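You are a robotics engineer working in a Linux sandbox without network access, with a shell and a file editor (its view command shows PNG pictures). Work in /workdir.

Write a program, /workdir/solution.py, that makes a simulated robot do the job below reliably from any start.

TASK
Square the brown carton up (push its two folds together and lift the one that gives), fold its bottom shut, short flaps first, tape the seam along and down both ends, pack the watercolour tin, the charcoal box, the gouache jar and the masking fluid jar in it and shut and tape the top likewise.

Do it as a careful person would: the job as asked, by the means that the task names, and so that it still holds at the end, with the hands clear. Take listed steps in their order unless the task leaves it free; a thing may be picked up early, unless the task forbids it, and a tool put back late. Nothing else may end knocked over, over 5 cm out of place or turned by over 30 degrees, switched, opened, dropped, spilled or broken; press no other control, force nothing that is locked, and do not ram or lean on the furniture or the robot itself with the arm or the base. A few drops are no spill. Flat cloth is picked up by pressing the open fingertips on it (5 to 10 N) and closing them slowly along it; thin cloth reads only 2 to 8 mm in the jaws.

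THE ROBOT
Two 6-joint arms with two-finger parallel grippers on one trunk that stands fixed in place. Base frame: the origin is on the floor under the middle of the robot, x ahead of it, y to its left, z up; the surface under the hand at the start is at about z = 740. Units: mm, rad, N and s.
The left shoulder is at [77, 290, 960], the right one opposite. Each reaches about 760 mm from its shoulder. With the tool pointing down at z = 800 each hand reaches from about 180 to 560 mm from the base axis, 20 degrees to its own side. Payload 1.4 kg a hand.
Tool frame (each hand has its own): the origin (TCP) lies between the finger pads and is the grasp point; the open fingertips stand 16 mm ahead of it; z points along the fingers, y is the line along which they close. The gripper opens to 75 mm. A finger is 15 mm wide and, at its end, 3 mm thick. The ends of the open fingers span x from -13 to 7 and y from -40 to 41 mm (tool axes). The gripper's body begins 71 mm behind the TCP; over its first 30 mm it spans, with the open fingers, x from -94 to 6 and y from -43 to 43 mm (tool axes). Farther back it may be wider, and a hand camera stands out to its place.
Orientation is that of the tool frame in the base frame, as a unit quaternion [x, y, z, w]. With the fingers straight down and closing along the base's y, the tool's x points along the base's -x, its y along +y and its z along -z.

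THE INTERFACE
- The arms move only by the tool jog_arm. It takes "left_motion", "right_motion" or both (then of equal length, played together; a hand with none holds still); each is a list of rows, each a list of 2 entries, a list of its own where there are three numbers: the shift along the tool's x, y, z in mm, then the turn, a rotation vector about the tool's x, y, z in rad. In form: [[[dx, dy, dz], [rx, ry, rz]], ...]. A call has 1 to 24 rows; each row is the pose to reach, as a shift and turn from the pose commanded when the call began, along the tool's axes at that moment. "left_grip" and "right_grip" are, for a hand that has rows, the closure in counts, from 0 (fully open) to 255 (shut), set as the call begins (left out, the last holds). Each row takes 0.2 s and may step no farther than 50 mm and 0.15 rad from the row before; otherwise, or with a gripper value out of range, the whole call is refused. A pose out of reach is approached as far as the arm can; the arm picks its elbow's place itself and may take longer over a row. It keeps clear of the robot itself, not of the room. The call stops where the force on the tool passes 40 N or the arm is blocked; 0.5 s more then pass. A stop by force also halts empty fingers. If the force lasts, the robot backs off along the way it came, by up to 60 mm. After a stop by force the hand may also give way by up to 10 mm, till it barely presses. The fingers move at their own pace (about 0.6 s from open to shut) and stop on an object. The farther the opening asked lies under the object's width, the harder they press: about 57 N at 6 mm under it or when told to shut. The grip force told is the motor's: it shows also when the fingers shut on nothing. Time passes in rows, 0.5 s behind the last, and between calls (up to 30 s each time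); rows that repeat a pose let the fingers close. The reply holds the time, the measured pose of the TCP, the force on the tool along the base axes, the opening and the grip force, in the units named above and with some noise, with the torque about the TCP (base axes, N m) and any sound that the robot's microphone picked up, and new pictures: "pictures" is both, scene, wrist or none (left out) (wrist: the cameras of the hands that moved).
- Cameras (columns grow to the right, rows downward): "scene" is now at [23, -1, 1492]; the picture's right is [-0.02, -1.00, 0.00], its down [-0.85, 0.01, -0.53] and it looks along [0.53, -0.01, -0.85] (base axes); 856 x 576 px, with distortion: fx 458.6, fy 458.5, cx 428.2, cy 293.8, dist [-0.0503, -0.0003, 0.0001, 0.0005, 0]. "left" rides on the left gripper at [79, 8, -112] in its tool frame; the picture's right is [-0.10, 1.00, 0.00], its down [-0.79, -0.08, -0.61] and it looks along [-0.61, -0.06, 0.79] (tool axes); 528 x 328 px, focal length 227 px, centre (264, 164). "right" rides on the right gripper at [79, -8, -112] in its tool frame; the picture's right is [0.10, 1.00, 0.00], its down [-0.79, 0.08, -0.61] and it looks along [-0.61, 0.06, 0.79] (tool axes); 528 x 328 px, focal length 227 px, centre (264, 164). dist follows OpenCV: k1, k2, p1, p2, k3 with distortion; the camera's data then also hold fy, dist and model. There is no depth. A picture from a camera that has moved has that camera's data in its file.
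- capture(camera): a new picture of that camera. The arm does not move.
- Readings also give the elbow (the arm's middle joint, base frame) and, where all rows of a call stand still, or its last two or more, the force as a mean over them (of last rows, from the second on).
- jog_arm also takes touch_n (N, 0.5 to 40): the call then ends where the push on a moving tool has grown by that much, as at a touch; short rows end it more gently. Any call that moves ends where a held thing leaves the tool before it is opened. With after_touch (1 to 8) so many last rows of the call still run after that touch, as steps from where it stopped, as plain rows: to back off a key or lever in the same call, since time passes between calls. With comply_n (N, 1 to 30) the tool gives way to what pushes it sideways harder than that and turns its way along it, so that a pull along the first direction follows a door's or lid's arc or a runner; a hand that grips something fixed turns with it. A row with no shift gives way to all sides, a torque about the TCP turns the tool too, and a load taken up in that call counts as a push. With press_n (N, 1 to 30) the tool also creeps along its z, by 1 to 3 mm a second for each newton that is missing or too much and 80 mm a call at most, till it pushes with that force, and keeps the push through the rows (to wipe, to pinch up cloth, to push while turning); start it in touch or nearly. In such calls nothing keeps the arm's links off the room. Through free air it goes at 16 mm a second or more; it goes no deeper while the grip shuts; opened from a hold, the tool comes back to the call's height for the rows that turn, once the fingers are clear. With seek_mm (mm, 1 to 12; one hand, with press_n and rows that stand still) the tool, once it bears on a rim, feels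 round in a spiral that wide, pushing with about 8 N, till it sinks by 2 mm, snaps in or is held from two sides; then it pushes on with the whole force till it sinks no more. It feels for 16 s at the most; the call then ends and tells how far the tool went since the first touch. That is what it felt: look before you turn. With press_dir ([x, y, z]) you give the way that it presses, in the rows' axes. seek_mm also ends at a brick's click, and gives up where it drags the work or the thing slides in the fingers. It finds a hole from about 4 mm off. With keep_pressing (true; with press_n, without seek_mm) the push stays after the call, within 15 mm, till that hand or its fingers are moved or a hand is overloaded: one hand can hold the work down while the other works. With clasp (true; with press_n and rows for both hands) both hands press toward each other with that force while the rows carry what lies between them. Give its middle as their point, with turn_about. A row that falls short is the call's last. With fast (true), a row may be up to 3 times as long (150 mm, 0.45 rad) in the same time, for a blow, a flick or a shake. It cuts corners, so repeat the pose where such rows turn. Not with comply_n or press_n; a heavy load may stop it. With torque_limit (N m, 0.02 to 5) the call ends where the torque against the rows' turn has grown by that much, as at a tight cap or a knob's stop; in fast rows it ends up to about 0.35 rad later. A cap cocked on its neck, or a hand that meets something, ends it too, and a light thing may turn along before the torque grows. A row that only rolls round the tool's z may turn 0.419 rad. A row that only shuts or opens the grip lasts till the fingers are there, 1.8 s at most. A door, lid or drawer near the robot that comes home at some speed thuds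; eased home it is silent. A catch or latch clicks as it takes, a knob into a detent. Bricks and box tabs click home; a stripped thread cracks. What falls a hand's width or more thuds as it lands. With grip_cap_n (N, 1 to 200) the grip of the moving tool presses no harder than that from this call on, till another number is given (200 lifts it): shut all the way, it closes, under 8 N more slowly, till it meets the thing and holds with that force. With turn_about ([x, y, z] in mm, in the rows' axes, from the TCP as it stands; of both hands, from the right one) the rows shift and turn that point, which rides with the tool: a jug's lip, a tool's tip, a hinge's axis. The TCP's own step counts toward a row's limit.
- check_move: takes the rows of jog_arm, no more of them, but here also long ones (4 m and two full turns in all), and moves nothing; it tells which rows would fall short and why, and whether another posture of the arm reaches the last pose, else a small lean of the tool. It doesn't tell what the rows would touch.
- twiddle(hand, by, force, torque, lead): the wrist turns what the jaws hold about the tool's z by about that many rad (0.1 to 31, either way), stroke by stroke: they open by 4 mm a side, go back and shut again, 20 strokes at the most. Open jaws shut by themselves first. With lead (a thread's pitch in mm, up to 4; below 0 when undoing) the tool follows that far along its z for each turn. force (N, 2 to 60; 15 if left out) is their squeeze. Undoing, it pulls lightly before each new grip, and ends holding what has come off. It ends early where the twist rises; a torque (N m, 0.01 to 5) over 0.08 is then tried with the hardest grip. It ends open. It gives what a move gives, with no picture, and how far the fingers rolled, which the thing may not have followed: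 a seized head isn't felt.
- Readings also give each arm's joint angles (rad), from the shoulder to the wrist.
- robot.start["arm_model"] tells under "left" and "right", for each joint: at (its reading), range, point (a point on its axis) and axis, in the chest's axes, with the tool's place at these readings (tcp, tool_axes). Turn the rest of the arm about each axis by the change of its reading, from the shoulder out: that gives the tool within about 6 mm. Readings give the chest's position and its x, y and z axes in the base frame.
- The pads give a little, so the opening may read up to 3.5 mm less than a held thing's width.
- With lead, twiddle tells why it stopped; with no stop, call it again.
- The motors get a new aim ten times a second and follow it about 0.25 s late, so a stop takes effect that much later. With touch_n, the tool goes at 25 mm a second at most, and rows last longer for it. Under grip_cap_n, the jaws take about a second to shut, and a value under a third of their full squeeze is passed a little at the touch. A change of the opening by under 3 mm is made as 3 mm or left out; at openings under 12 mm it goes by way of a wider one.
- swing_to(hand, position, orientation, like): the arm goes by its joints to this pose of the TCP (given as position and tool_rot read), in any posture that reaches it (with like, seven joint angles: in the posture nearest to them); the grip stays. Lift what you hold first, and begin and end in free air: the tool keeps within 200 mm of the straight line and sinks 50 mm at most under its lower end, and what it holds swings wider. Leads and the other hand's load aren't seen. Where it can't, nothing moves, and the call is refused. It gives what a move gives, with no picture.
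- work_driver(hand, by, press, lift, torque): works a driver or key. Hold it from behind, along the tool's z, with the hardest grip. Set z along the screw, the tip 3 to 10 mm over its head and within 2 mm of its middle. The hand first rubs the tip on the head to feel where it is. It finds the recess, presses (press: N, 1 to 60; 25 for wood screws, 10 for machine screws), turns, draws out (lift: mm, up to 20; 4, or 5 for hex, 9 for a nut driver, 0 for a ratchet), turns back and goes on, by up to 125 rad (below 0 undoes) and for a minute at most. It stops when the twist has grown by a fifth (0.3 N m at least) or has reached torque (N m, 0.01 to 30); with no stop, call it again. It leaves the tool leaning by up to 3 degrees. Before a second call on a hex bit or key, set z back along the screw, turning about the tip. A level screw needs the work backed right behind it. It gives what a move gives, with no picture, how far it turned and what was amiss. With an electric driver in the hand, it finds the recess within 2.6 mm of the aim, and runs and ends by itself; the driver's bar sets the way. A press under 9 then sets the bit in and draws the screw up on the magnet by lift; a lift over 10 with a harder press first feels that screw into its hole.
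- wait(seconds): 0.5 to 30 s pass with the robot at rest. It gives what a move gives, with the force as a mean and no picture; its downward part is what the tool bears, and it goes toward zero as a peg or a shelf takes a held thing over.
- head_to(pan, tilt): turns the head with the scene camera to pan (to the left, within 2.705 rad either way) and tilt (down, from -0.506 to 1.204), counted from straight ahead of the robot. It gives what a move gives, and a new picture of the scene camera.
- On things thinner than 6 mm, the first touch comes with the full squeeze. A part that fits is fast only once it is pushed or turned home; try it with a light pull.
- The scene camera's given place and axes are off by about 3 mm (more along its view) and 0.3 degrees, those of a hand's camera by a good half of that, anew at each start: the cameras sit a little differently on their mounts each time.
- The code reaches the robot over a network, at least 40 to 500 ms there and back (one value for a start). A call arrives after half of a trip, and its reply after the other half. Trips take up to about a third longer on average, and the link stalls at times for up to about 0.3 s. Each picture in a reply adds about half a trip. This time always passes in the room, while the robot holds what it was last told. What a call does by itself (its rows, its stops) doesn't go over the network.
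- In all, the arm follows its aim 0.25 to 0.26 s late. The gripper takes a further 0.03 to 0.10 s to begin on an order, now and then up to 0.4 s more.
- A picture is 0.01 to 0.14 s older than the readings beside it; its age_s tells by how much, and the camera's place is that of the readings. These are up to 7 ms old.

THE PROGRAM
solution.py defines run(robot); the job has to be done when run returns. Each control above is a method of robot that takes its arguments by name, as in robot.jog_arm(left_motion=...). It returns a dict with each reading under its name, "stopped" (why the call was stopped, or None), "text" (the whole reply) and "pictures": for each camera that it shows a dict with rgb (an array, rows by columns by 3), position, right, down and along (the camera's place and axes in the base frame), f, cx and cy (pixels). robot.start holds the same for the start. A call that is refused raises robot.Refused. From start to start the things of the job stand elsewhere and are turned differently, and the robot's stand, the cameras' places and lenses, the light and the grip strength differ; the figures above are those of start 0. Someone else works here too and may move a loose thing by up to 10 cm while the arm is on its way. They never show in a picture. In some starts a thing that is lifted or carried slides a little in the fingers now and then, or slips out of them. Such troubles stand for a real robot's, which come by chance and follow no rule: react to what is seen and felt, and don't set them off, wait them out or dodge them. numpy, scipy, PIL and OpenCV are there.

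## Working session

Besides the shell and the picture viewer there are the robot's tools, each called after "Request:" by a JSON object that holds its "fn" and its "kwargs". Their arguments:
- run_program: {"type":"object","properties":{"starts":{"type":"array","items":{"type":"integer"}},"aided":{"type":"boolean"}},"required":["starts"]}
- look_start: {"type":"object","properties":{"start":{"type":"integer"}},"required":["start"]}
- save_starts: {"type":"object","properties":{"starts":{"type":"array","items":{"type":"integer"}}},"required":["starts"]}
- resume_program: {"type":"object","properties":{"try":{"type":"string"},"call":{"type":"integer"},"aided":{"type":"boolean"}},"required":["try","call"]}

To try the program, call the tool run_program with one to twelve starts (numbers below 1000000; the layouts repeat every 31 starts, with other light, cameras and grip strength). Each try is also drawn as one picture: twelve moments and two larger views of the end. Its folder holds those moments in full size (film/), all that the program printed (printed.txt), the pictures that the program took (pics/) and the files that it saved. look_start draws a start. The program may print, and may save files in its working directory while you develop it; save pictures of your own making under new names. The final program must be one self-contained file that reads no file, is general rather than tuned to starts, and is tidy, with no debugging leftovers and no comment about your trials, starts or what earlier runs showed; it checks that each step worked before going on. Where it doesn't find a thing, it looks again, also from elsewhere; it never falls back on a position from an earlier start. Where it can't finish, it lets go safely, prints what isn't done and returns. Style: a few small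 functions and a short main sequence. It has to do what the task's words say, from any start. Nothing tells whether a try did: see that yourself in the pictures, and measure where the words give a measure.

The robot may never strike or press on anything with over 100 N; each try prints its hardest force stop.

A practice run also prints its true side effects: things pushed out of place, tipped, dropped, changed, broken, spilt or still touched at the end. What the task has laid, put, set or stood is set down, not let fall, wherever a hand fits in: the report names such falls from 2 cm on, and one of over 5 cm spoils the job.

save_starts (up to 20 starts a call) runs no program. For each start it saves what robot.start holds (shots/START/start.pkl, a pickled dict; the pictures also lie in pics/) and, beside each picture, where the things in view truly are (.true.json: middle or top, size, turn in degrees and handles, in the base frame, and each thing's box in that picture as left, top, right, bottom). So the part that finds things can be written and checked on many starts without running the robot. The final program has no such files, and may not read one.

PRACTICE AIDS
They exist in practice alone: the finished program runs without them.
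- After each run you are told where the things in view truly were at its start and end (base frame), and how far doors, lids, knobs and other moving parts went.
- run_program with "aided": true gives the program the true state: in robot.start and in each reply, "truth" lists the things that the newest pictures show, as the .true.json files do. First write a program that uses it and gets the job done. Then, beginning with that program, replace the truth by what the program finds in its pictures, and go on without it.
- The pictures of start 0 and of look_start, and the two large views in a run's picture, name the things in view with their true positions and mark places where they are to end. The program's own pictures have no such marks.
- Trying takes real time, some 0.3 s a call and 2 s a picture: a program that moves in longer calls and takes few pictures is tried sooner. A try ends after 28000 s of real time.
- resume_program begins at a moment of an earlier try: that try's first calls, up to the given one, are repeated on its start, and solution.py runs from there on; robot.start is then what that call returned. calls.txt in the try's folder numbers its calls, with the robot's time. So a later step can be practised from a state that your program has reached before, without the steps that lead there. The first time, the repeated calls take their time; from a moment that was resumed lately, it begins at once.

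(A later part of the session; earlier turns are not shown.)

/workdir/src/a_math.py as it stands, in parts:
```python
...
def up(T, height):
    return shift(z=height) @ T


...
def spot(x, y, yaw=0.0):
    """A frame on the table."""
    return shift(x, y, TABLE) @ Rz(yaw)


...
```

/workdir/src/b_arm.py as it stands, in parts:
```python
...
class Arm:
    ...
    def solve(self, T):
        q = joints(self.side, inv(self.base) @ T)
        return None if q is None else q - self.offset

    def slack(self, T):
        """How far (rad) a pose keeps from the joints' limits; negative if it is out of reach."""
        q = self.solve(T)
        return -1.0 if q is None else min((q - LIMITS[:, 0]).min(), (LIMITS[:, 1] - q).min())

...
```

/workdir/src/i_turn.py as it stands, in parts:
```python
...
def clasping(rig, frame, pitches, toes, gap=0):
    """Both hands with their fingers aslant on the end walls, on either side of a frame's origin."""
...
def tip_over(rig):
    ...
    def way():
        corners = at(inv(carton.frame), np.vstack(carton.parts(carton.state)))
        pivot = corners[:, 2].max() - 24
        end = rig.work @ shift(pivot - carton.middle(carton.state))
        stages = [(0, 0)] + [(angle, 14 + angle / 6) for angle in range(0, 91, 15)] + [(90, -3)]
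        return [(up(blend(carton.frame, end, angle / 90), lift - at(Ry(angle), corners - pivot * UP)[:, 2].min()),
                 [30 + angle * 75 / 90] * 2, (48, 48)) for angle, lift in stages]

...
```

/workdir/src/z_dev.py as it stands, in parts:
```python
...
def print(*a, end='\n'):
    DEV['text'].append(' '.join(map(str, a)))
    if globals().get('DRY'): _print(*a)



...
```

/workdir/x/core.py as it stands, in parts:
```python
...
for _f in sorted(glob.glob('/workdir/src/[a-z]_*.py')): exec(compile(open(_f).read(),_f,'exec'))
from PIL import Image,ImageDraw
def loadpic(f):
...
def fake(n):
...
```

```bash
cd /workdir/x; cat > t4.py <<'E'
from core import *
rig=fake(1)
for toe in (48,55,62):
  for z in (150,100):
    for y in (-40,-70,-95,-160):
      o=''
      for d in (10,20,30,60,85,95,105):
        xs=[x for x in range(250,620,5) if all(a.slack(T)>.05 for a,T in clasping(rig,up(spot(x,y),z),(d,d),(toe,toe)).items())]
        o+=f' d{d}:{xs[0]}-{xs[-1]}' if xs else f' d{d}:-'
      print(toe,z,y,o)
for d in (20,30,60,95,105): print(d,[a.solve(T).round(2) for a,T in clasping(rig,up(spot(420,-70),140),(d,d),(48,48)).items()])
E
python3 t4.py; cat ../runs/053_*/printed.txt | cut -c1-200 | head -24
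```

```text
clasp 205 [[434.0, 22.0, 897.0], [407.0, -210.0, 896.0]] [[436.0, 7.0, 862.0], [413.0, -195.0, 861.0], [353.0, -84.0, 862.0]] 90 None
0 206 [[433.0, 22.0, 910.0], [405.0, -210.0, 912.0]] [[434.0, 7.0, 873.0], [411.0, -195.0, 877.0], [351.0, -84.0, 875.0]] 90 None
15 207 [[426.0, 24.0, 923.0], [404.0, -208.0, 922.0]] [[419.0, 10.0, 886.0], [401.0, -193.0, 886.0], [340.0, -83.0, 903.0]] 103 None
30 208 [[423.0, 26.0, 927.0], [405.0, -207.0, 926.0]] [[409.0, 13.0, 894.0], [393.0, -190.0, 891.0], [336.0, -82.0, 923.0]] 115 None
45 209 [[417.0, 28.0, 921.0], [406.0, -205.0, 921.0]] [[397.0, 15.0, 891.0], [386.0, -189.0, 889.0], [335.0, -83.0, 934.0]] 128 None
60 210 [[416.0, 31.0, 903.0], [406.0, -202.0, 905.0]] [[390.0, 17.0, 876.0], [380.0, -186.0, 878.0], [339.0, -80.0, 932.0]] 140 None
75 211 [[412.0, 34.0, 878.0], [408.0, -199.0, 879.0]] [[381.0, 20.0, 857.0], [377.0, -184.0, 859.0], [347.0, -79.0, 923.0]] 154 None
90 212 [[408.0, 37.0, 844.0], [409.0, -197.0, 845.0]] [[373.0, 22.0, 831.0], [375.0, -182.0, 833.0], [362.0, -78.0, 903.0]] 170 None
down 213 [[408.0, 37.0, 821.0], [406.0, -197.0, 818.0]] [[373.0, 22.0, 813.0], [372.0, -181.0, 813.0], [372.0, -78.0, 885.0]] 180 None
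off 214 [[408.0, 64.0, 818.0], [408.0, -226.0, 818.0]] [[373.0, 22.0, 813.0], [372.0, -182.0, 814.0], [372.0, -78.0, 885.0]] 180 None
clasp 220 [[377.0, 37.0, 868.0], [378.0, -198.0, 867.0]] [[375.0, 20.0, 814.0], [372.0, -184.0, 814.0], [373.0, -80.0, 885.0]] 180 None
0 221 [[377.0, 37.0, 884.0], [377.0, -198.0, 882.0]] [[374.0, 20.0, 829.0], [370.0, -183.0, 827.0], [372.0, -80.0, 900.0]] 180 None
15 222 [[384.0, 39.0, 891.0], [382.0, -196.0, 889.0]] [[369.0, 23.0, 838.0], [364.0, -181.0, 837.0], [382.0, -78.0, 908.0]] 168 None
30 223 [[394.0, 39.0, 892.0], [390.0, -195.0, 894.0]] [[369.0, 23.0, 843.0], [359.0, -180.0, 846.0], [394.0, -77.0, 910.0]] 155 None
45 224 [[403.0, 39.0, 885.0], [398.0, -195.0, 889.0]] [[367.0, 23.0, 842.0], [359.0, -181.0, 849.0], [406.0, -77.0, 903.0]] 143 None
60 225 [[412.0, 39.0, 871.0], [408.0, -194.0, 877.0]] [[369.0, 23.0, 835.0], [361.0, -180.0, 845.0], [419.0, -76.0, 887.0]] 131 None
75 226 [[422.0, 39.0, 848.0], [419.0, -194.0, 855.0]] [[374.0, 24.0, 821.0], [368.0, -180.0, 833.0], [432.0, -76.0, 863.0]] 121 None
90 227 [[432.0, 39.0, 824.0], [430.0, -194.0, 826.0]] [[378.0, 24.0, 810.0], [375.0, -180.0, 816.0], [446.0, -77.0, 832.0]] 106 None
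down 228 [[431.0, 39.0, 795.0], [427.0, -194.0, 796.0]] [[377.0, 25.0, 793.0], [373.0, -179.0, 799.0], [447.0, -77.0, 797.0]] 91 None
off 229 [[428.0, 65.0, 791.0], [430.0, -225.0, 799.0]] [[374.0, 24.0, 793.0], [371.0, -180.0, 793.0], [445.0, -77.0, 792.0]] 90 None
```

```bash
cd /workdir/x; sed -i 's/^from PIL import Image,ImageDraw/from PIL import Image,ImageDraw\nprint=_print/' core.py; python3 t4.py
```

```text
48 150 -40  d10:385-615 d20:345-615 d30:310-615 d60:250-615 d85:250-550 d95:250-515 d105:250-470
48 150 -70  d10:375-615 d20:345-615 d30:305-615 d60:250-615 d85:250-550 d95:250-510 d105:250-460
48 150 -95  d10:370-615 d20:340-615 d30:295-615 d60:250-615 d85:250-545 d95:250-500 d105:250-445
48 150 -160  d10:250-615 d20:250-615 d30:250-615 d60:250-610 d85:250-520 d95:250-465 d105:250-400
48 100 -40  d10:480-615 d20:370-615 d30:330-615 d60:250-615 d85:250-565 d95:250-530 d105:250-490
48 100 -70  d10:475-615 d20:360-615 d30:330-615 d60:250-615 d85:250-560 d95:250-525 d105:250-480
48 100 -95  d10:470-615 d20:350-615 d30:325-615 d60:250-615 d85:250-555 d95:250-520 d105:250-475
48 100 -160  d10:415-615 d20:250-615 d30:250-615 d60:250-615 d85:250-535 d95:250-495 d105:250-440
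55 150 -40  d10:385-615 d20:355-615 d30:310-615 d60:250-615 d85:250-545 d95:250-510 d105:250-460
55 150 -70  d10:385-615 d20:360-615 d30:315-615 d60:250-615 d85:250-540 d95:250-505 d105:250-450
55 150 -95  d10:385-615 d20:355-615 d30:305-615 d60:250-615 d85:250-530 d95:250-495 d105:250-440
55 150 -160  d10:370-615 d20:250-615 d30:250-615 d60:250-605 d85:250-510 d95:250-470 d105:250-405
55 100 -40  d10:490-615 d20:375-615 d30:340-615 d60:250-615 d85:250-555 d95:250-520 d105:250-485
55 100 -70  d10:490-615 d20:370-615 d30:345-615 d60:250-615 d85:250-550 d95:250-515 d105:250-475
55 100 -95  d10:485-615 d20:370-615 d30:340-615 d60:250-615 d85:250-545 d95:250-510 d105:250-470
55 100 -160  d10:455-615 d20:345-615 d30:300-615 d60:250-615 d85:250-525 d95:250-490 d105:250-445
62 150 -40  d10:385-615 d20:360-615 d30:305-615 d60:250-615 d85:250-535 d95:250-495 d105:250-445
62 150 -70  d10:395-615 d20:365-615 d30:315-615 d60:250-615 d85:250-525 d95:250-490 d105:250-440
62 150 -95  d10:395-615 d20:370-615 d30:315-615 d60:250-615 d85:250-520 d95:250-480 d105:250-435
62 150 -160  d10:390-615 d20:350-615 d30:250-615 d60:250-595 d85:250-495 d95:250-455 d105:250-410
62 100 -40  d10:495-615 d20:370-615 d30:345-615 d60:250-615 d85:250-550 d95:250-510 d105:250-470
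62 100 -70  d10:500-615 d20:380-615 d30:350-615 d60:250-615 d85:250-540 d95:250-505 d105:250-465
62 100 -95  d10:500-615 d20:380-615 d30:350-615 d60:250-615 d85:250-535 d95:250-495 d105:250-460
62 100 -160  d10:480-615 d20:370-615 d30:335-615 d60:250-605 d85:250-510 d95:250-470 d105:250-435
20 [array([ 0.5,  0.3,  2.6, -1.1,  1.3,  0.2]), array([-0. ,  0.2,  2.7, -1. ,  0.8, -0. ])]
30 [array([ 0.5,  0.3,  2.5, -0.8,  1.3,  0.2]), array([-0. ,  0.1,  2.6, -0.7,  0.8, -0. ])]
60 [array([ 0.4,  0.3,  2.1, -0. ,  1.1,  0.4]), array([-0. ,  0.2,  2.1,  0.2,  0.8, -0. ])]
95 [array([0.3, 0.7, 1.5, 0.8, 0.9, 0.4]), array([-0. ,  0.7,  1.5,  1.1,  0.8, -0. ])]
105 [array([0.3, 0.8, 1.3, 1. , 0.8, 0.4]), array([-0. ,  0.8,  1.3,  1.3,  0.8, -0. ])]
```

```bash
cd /workdir; sed -i 's/\[30 + angle \* 75 \/ 90\] \* 2/[24 + angle * 74 \/ 90] * 2/' src/i_turn.py; cd x; python3 dry2.py 1 5 8 26
```

```text
1 t=916 cpu 18 2 carry r slack 0.02; 5 carry l trunk -25; 5 lay_tape r pole -74; 6 carry l trunk -24; 18 carry r tape  -19; 18 carry l trunk -31; 18 lay_tape r pole -74; 18 lay_tape r trunk -19
5 t=220 cpu 7 2 carry r slack -0.06; 5 carry l trunk -25; FAIL 5 ("the right hand can't reach [ 535. -194.  948.]", ['tape_seam', 'swivel', 'carry', 'move', 'aim', 'aim'])
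8 t=135 cpu 5 2 carry r slack -0.02; FAIL 2 ("the right hand can't reach [ 469. -259.  932.]", ['tip_over', 'carry', 'move', 'aim', 'aim'])
26 t=915 cpu 18 5 carry l trunk -25; 5 pick r kit 3; 5 lay_tape r pole -68; 5 put r kit 3; 6 carry l trunk -24; 18 carry l trunk -31; 18 pick r kit 3; 18 lay_tape r pole -68; 18 lay_tape r trunk -19; 18 put r kit 3
```

```bash
cd /workdir; wc -l src/*; cat mk.sh
```

```text
  143 src/a_math.py
  162 src/b_arm.py
  135 src/c_rig.py
  183 src/d_view.py
  125 src/e_things.py
  151 src/f_find.py
  150 src/g_items.py
   93 src/h_square.py
   93 src/i_turn.py
   79 src/j_flaps.py
  110 src/k_tape.py
   64 src/l_pack.py
   42 src/y_main.py
  151 src/z_dev.py
 1681 total
#!/bin/bash
# mk.sh exp.py [run tag]: dev build of solution.py
cd /workdir; cat src/[a-y]_*.py src/z_dev.py "$1" > solution.py
if [ -n "$2" ]; then python3 -c "
import pickle,base64,glob
d=glob.glob('runs/$2_*')[0]; n,b=pickle.load(open(d+'/dev.pkl','rb'))['snaps']['$3']; print('resume',d[5:],n)
open('solution.py','a').write('STATE = %r\n'%((n,base64.b64encode(b).decode(),'$3'),))"; else echo "STATE = None" >> solution.py; fi
echo "run = lambda robot: dev_run(robot, experiment)" >> solution.py
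python3 -c "import ast;ast.parse(open('solution.py').read())"
```

```bash
cd /workdir; cat src/a_math.py src/b_arm.py src/c_rig.py
```

```text
import itertools

import cv2
import numpy as np
from scipy.spatial.transform import Rotation

TABLE = 740.0
X, Y, UP = np.eye(3)


class Trouble(Exception):
    """A step did not go as it should."""


# ---------------------------------------------------------------- poses (4 x 4, mm)

def unit(v):
    return np.asarray(v, float) / np.linalg.norm(v)


def shift(x=0.0, y=0.0, z=0.0):
    T = np.eye(4)
    T[:3, 3] = x, y, z
    return T


def spin(axis, angle):
    """Turn about a coordinate axis, in rad; an array of angles gives an array of poses."""
    c, s = np.cos(angle), np.sin(angle)
    i, j = (axis + 1) % 3, (axis + 2) % 3
    T = np.zeros(np.shape(angle) + (4, 4))
    T[..., axis, axis] = T[..., 3, 3] = 1
    T[..., i, i] = T[..., j, j] = c
    T[..., j, i], T[..., i, j] = s, -s
    return T


def Rx(degrees):
    return spin(0, np.radians(degrees))


def Ry(degrees):
    return spin(1, np.radians(degrees))


def Rz(degrees):
    return spin(2, np.radians(degrees))


def sin(degrees):
    return np.sin(np.radians(degrees))


def cos(degrees):
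    return np.cos(np.radians(degrees))


def turn(vector):
    T = np.eye(4)
    T[:3, :3] = Rotation.from_rotvec(vector).as_matrix()
    return T


def turn_of(T):
    return Rotation.from_matrix(T[:3, :3]).as_rotvec()


def pointing(z, x=None, y=None):
    """Orientation with the given z axis, and its x (or y) axis as near as can be to the given one."""
    z = unit(z)
    x = np.cross(y, z) if x is None else np.asarray(x, float)
    x = unit(x - z * (x @ z))
    T = np.eye(4)
    T[:3, :3] = np.column_stack([x, np.cross(z, x), z])
    return T


def heading(azimuth, pitch):
    """Direction with this azimuth, pitched down."""
    return np.array([cos(pitch) * cos(azimuth), cos(pitch) * sin(azimuth), -sin(pitch)])


def lean(ahead, left, x=-X):
    """Orientation that points down, and by these angles ahead and to the left."""
    return pointing([sin(ahead) / cos(ahead), sin(left) / cos(left), -1], x=x)


def fingertip(frame, point, orientation, contact=(0, 0, 16)):
    """The tool's pose that puts a point of the fingers at a point of a frame."""
    return frame @ shift(*point) @ orientation @ shift(*np.negative(contact))


def at(T, points):
    return np.asarray(points, float) @ T[:3, :3].T + T[:3, 3]


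def inv(T):
    return np.linalg.inv(T)


def up(T, height):
    return shift(z=height) @ T


def blend(A, B, s):
    T = A @ turn(s * turn_of(inv(A) @ B))
    T[:3, 3] = A[:3, 3] + s * (B[:3, 3] - A[:3, 3])
    return T


def apart(A, B):
    """Distance (mm) and angle (rad) between two poses."""
    return np.linalg.norm(A[:3, 3] - B[:3, 3]), np.linalg.norm(turn_of(inv(A) @ B))


def spot(x, y, yaw=0.0):
    """A frame on the table."""
    return shift(x, y, TABLE) @ Rz(yaw)


def yaw_of(T):
    return np.degrees(np.arctan2(T[1, 0], T[0, 0]))


def wrap(angle, period=360):
    return (angle + period / 2) % period - period / 2


class Box:
    """A block given by a frame and its extent along that frame's axes."""

    def __init__(self, frame, xs, ys, zs):
        self.frame, self.span = frame, np.sort([xs, ys, zs]).astype(float)

    def corners(self):
        return at(self.frame, list(itertools.product(*self.span)))

    def distance(self, points):
        local = (points - self.frame[:3, 3]) @ self.frame[:3, :3]
        out = np.maximum(self.span[:, 0] - local, local - self.span[:, 1])
        return np.linalg.norm(np.maximum(out, 0), axis=-1) + np.minimum(out.max(-1), 0)


# ---------------------------------------------------------------- the arms

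LIMITS = np.array([[-2.583, 3.019], [-1.535, 2.059], [0.3, 3.054], [-1.535, 1.535], [0.035, 3.106], [-2.059, 2.059]])
STIFFNESS = np.array([80, 80, 80, 10, 10, 10.0])
FRICTION = np.array([5, 20, 14, 11, 9, 10]) * 1e-3
TIP = np.array([0, 0, 14.0])
ASIDE = np.array([-1.05, 0.15, 1.55, 1.2, 1.571, 0.0])


def links(side, q):
    """Frames of the six joints and of the tool. side is +1 for the left arm, -1 for the right."""
    q = np.moveaxis(np.asarray(q, float), -1, 0)
    steps = [shift(60, 300 * side, 960) @ spin(2, -side * q[0]), shift(20) @ spin(1, q[1]),
             shift(z=264) @ spin(1, q[2] - np.pi / 2), shift(245, 0, 60) @ spin(1, q[3]),
             shift(74) @ spin(2, side * (q[4] - np.pi / 2)), spin(0, -side * q[5]), Ry(90) @ shift(44, 0, 166.3)]
    return list(itertools.accumulate(steps, np.matmul))


def joints(side, T):
    """Joint angles for a tool pose, or None where the arm is too short."""
    wrist = at(T, [-44, 0, -166.3]) - [60, 300 * side, 960]
    yaw = np.arctan2(wrist[1], wrist[0])
    M = spin(2, -yaw) @ T @ Ry(-90)
    swing, pitch = np.arcsin(np.clip(M[1, 0], -1, 1)), np.arctan2(-M[2, 0], M[0, 0])
    N = spin(2, -swing) @ spin(1, -pitch) @ M
    r, h = np.hypot(*wrist[:2]) - 20 - 74 * np.cos(pitch), wrist[2] + 74 * np.sin(pitch)
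    fore = np.hypot(245, 60)
    c = (r * r + h * h - 264 ** 2 - fore ** 2) / (2 * 264 * fore)
    if abs(c) > 1:
        return None
    bend = np.arccos(c)
    q1 = np.arctan2(r, h) - np.arctan2(fore * np.sin(bend), 264 + fore * c)
    q2 = bend + np.arctan2(60, 245)
    return np.array([-side * yaw, q1, q2, pitch - q1 - q2 + np.pi / 2, np.pi / 2 + side * swing,
                     -side * np.arctan2(N[2, 1], N[1, 1])])


def torques(side, q, force, point):
    """Joint torques (N m) that go with a force at a point given in the tool's frame."""
    frames = links(side, q)
    axes = [-side * UP, Y, Y, Y, side * UP, -side * X]
    where = at(frames[-1], point)
    return np.array([F[:3, :3] @ a @ np.cross(where - F[:3, 3], force) for F, a in zip(frames, axes)]) / 1000


class Arm:
    """One arm: maps true poses to commands, allowing for its calibration, friction and softness."""

    def __init__(self, name):
        self.name, self.side = name, 1 if name == "left" else -1
        self.offset, self.base = np.zeros(6), np.eye(4)
        self.camera = self.tint = None
        self.point = TIP
        self.held, self.grasp = None, np.eye(4)

    def read(self, reply):
        self.q = np.delete(reply[self.name + "_joint angles"], 2)
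        self.width = reply[self.name + "_width"]

    def anchor(self):
        """Take the measured pose as the commanded one, as the robot does after a stop."""
        self.command, self.want, self.goal = links(self.side, self.q)[-1], self.q, self.pose
        self.sense, self.bias, self.push = np.zeros(6), np.zeros(6), np.zeros(3)

    def frames(self, q):
        return [self.base @ F for F in links(self.side, q + self.offset)]

    @property
    def pose(self):
        return self.frames(self.q)[-1]

    def solve(self, T):
        q = joints(self.side, inv(self.base) @ T)
        return None if q is None else q - self.offset

    def slack(self, T):
        """How far (rad) a pose keeps from the joints' limits; negative if it is out of reach."""
        q = self.solve(T)
        return -1.0 if q is None else min((q - LIMITS[:, 0]).min(), (LIMITS[:, 1] - q).min())

    def aim(self, T):
        """The pose to command next so that the tool gets to T, pushing as told."""
        if self.slack(T) < -0.06:
            raise Trouble(f"the {self.name} hand can't reach {T[:3, 3].round()}")
        q = self.solve(T)
        self.sense = np.clip(self.sense + (q - self.want) / 0.003, -1, 1)
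        self.bias = self.bias * np.exp(-np.abs(q - self.want) / 0.15)
        self.want, self.goal = q, T
        torque = torques(self.side, q, self.push, self.point)
        if self.held:
            torque += torques(self.side, q, self.held.weight * UP, at(inv(self.grasp), self.held.middle))
        q = q + self.bias + FRICTION * self.sense + torque / STIFFNESS
        q = np.clip(q, LIMITS[:, 0] + 0.004, LIMITS[:, 1] - 0.004)
        return links(self.side, q)[-1]

    def correct(self):
        error = self.want - self.q
        large = np.abs(error) > np.array([2, 2, 2, 4, 4, 6]) * 1e-3
        self.sense = np.where(large, np.sign(error), self.sense)
        self.bias = self.bias + error * large

    def balls(self, q):
        """Centres and radii of balls that cover the arm, the hand and its load."""
        w, s = self.width / 2, self.side
        finger = [(-3, w + 3, 8, 10), (-9, w + 6, -12, 16), (-18, w + 9, -36, 24), (-18, w + 6, -64, 26),
                  (-64, w + 6, -68, 28), (-72, 22, -80, 24)]
        hand = finger + [(x, -y, z, r) for x, y, z, r in finger]
        hand += [(*at(inv(self.grasp), ball[:3]), ball[3]) for ball in (self.held.bulk if self.held else [])]
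        hand += [(-44, 0, -115, 35), (-44, 0, -165, 35), (10, 0, -108, 16), (45, 0, -114, 16), (90, 8 * s, -120, 23)]
        parts = {1: [(0, 0, z, 45) for z in (0, 70, 140, 200, 264)],
                 2: [(x, 0, 60, 42) for x in (30, 90, 145, 195, 245)],
                 3: [(74, 0, 66, 42), (20, 0, 50, 36)], 6: hand}
        frames = self.frames(q)
        centres = [np.array(b)[:, :3] @ np.swapaxes(frames[i][..., :3, :3], -1, -2) + frames[i][..., None, :3, 3]
                   for i, b in parts.items()]
        return np.concatenate(centres, -2), np.concatenate([np.array(b)[:, 3] for b in parts.values()])

    def clearance(self, q, boxes, other=None, other_q=None):
        """Least distance from the boxes and from the other arm, for each of the postures."""
        centres, radii = self.balls(q)
        gaps = [(box.distance(centres[..., 3:, :]) - radii[3:]).min(-1) for box in boxes]
        if other:
            theirs, sizes = other.balls(other.q if other_q is None else other_q)
            between = np.linalg.norm(centres[..., :, None, :] - theirs[..., None, :, :], axis=-1)
            gaps.append((between - radii[:, None] - sizes).min((-1, -2)))
        return np.min(gaps, 0)


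def line(postures, step=0.05):
    """Closely spaced postures along straight lines through the given ones."""
    legs = [np.linspace(a, b, 2 + int(np.abs((b - a) * [1.5, 1.5, 1.5, 1, 1, 0.6]).max() / step))[1:]
            for a, b in zip(postures, postures[1:])]
    return np.vstack([postures[0], *legs])


def plan(arm, goal, boxes, other, margin=22):
    """A way in joint space that keeps clear of the boxes and the other arm."""
    start = arm.want
    ends = arm.clearance(np.array([start, goal]), boxes, other)

    def free(way):
        q = line(way)
        need = np.minimum(margin, np.minimum(ends[0] - 2 + 25 * np.linalg.norm(q - start, axis=1),
                                             ends[1] - 2 + 25 * np.linalg.norm(q - goal, axis=1)))
        return all((arm.clearance(q[k], boxes, other) >= need[k]).all() for k in (np.s_[2::5], np.s_[:]))

    def retreats(q):
        T = arm.frames(q)[-1]
        poses = [up(T @ shift(z=-back), rise) for back, rise in ((0, 60), (60, 0), (40, 80), (0, 140))]
        return [[]] + [[arm.solve(P)] for P in poses if arm.slack(P) > 0]

    random = np.random.default_rng(0)
    middles = [[]] + [[np.clip(start + (goal - start) * random.random() + random.normal(0, spread, 6),
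                               LIMITS[:, 0] + 0.1, LIMITS[:, 1] - 0.1)] for spread in np.linspace(0.1, 0.7, 60)]
    ways = [[start, *a, *m, *b, goal] for a in retreats(start) if free([start, *a, *a[:1], start])
            for b in retreats(goal) if free([goal, *b, *b[:1], goal]) for m in middles]
    for way in sorted(ways, key=lambda w: np.linalg.norm(np.diff(w, axis=0), axis=1).sum()):
        if free(way):
            return line(way)
    raise Trouble(f"no free way for the {arm.name} hand")


# ---------------------------------------------------------------- moving

def spaced(ways, step, angle):
    """Fill in poses so that no hand's step is longer than given; all ways end up equally long."""
    count = max(map(len, ways.values()))
    ways = {arm: way + way[-1:] * (count - len(way)) for arm, way in ways.items()}
    rows = {arm: [] for arm in ways}
    for i in range(count - 1):
        parts = max(max(np.divide(apart(*way[i:i + 2]), (step, angle))) for way in ways.values())
        parts = max(1, int(np.ceil(parts - 1e-6)))
        for arm, way in ways.items():
            rows[arm] += [blend(way[i], way[i + 1], (j + 1) / parts) for j in range(parts)]
    return rows


class Rig:
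    """The robot with its two arms, and what is known of the room."""

    def __init__(self, robot):
        self.robot, self.heard = robot, []
        self.left, self.right = self.arms = Arm("left"), Arm("right")
        self.fixed = [Box(np.eye(4), (-100, 1500), (-1500, 1500), (0, TABLE)),
                      Box(np.eye(4), (-200, 135), (-215, 215), (0, 930)),
                      Box(np.eye(4), (-100, 70), (-70, 70), (0, 1600))]
        self.things, self.head, self.tint = the_things(), np.eye(4), None
        self.front = self.left_edge = self.back = self.work = self.gun_home = None
        self.known = set()
        for arm in self.arms:
            arm.read(robot.start)
            arm.anchor()
            arm.camera = inv(arm.pose) @ camera_of(robot.start["pictures"][arm.name])

    @property
    def carton(self):
        return self.things["carton"]

    @property
    def gun(self):
        return self.things["tape gun"]

    def both(self, value):
        """A value for each arm, given as a function of its side."""
        return {arm: value(arm.side) for arm in self.arms}

    def other(self, arm):
        return self.right if arm is self.left else self.left

    def boxes(self, but=()):
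        return self.fixed + [box for name in sorted(self.known - set(but)) for box in self.things[name].boxes()]

    def call(self, control, **arguments):
        reply = getattr(self.robot, control)(**arguments)
        self.heard += [sound.strip() for sound in (reply.get("heard") or "").split(",") if sound]
        if "left_width" in reply:
            for arm in self.arms:
                arm.read(reply)
        return reply

    def look(self, arm=None):
        """A view from a hand's camera, or from the head's."""
        name = arm.name if arm else "scene"
        picture = self.call("capture", camera=name)["pictures"][name]
        camera = arm.pose @ arm.camera if arm else camera_of(picture) @ self.head
        view = View(picture, camera, self.arms, (arm or self).tint)
        (arm or self).tint = view.tint
        return view

    def send(self, commands, grips=None, **options):
        rows = spaced({arm: [arm.command] + way for arm, way in commands.items()}, 49, 0.148)
        for arm, width in (grips or {}).items():
            options[arm.name + "_grip"] = round(255 * (1 - width / 75))
        for first in range(0, max(map(len, rows.values())), 24):
            for arm, way in rows.items():
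                steps = [inv(arm.command) @ T for T in way[first:first + 24]]
                options[arm.name + "_motion"] = [[T[:3, 3].tolist(), turn_of(T).tolist()] for T in steps]
                arm.command = way[first:first + 24][-1]
            reply = self.call("jog_arm", **options)
            why = reply["stopped"] or next((key for key in reply if "out of reach" in key or "short" in key), None)
            if why:
                for arm in rows:
                    arm.anchor()
                raise Trouble(f"a move ended early: {why}")

    def move(self, ways, push=None, step=25, angle=0.09, hold=1, settle=0, grips=None):
        """Straight lines through the poses (one, or a list) of each arm, while its push goes over to the given one."""
        ways = spaced({arm: [arm.goal] + (way if isinstance(way, list) else [way]) for arm, way in ways.items()},
                      step, angle)
        changes = {arm: (push or {}).get(arm, arm.push) - arm.push for arm in ways}
        count = max(max(len(ways[arm]), int(np.linalg.norm(changes[arm]) / 4)) for arm in ways)
        commands = {arm: [] for arm in ways}
        for arm, way in ways.items():
            for T in way + way[-1:] * (count - len(way)):
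                arm.push = arm.push + changes[arm] / count
                commands[arm].append(arm.aim(T))
        self.send({arm: way + way[-1:] * hold for arm, way in commands.items()}, grips)
        for _ in range(settle):
            for arm in ways:
                arm.correct()
            self.send({arm: [arm.aim(arm.goal)] * 2 for arm in ways})

    def relax(self, ways, **options):
        """Move on, and stop pushing."""
        self.move(ways, dict.fromkeys(ways, np.zeros(3)), **options)

    def grip(self, widths):
        self.move({arm: arm.goal for arm in widths}, hold=3, grips=widths)

    def travel(self, goals, grips=None, **options):
        """Go through free air to a pose or a posture for each arm, round whatever is in the way."""
        postures = {}
        for arm, goal in goals.items():
            if goal.ndim == 2 and arm.slack(goal) < -0.06:
                raise Trouble(f"the {arm.name} hand can't reach {goal[:3, 3].round()}")
            postures[arm] = arm.solve(goal) if goal.ndim == 2 else goal
            arm.push, arm.width = np.zeros(3), max(arm.width, (grips or {}).get(arm, 0))
        if len(goals) == 2:
            ways = {arm: plan(arm, q, self.boxes(), None) for arm, q in postures.items()}
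            count = max(map(len, ways.values()))
            ways = {arm: way[np.linspace(0, len(way) - 1, count).round().astype(int)] for arm, way in ways.items()}
            gaps = self.left.clearance(ways[self.left], [], self.right, ways[self.right])
            if gaps.min() >= min(22, gaps[0] - 2, gaps[-1] - 2):
                return self.follow(ways, grips=grips, **options)
        for arm in sorted(goals, key=lambda a: -a.clearance(postures[a], [], self.other(a))):
            grip = {arm: grips[arm]} if arm in (grips or {}) else None
            self.follow({arm: plan(arm, postures[arm], self.boxes(), self.other(arm))}, grips=grip, **options)

    def follow(self, ways, **options):
        poses = {arm: arm.frames(way)[-1] for arm, way in ways.items()}
        count, kept = max(map(len, ways.values())), [0]
        for i in range(1, count - 1):
            if any(max(np.divide(apart(way[kept[-1]], way[i + 1]), (44, 0.13))) > 1 for way in poses.values()):
                kept.append(i)
        self.move({arm: list(way[kept[1:] + [-1]]) for arm, way in poses.items()}, None, 46, 0.14, **options)
```

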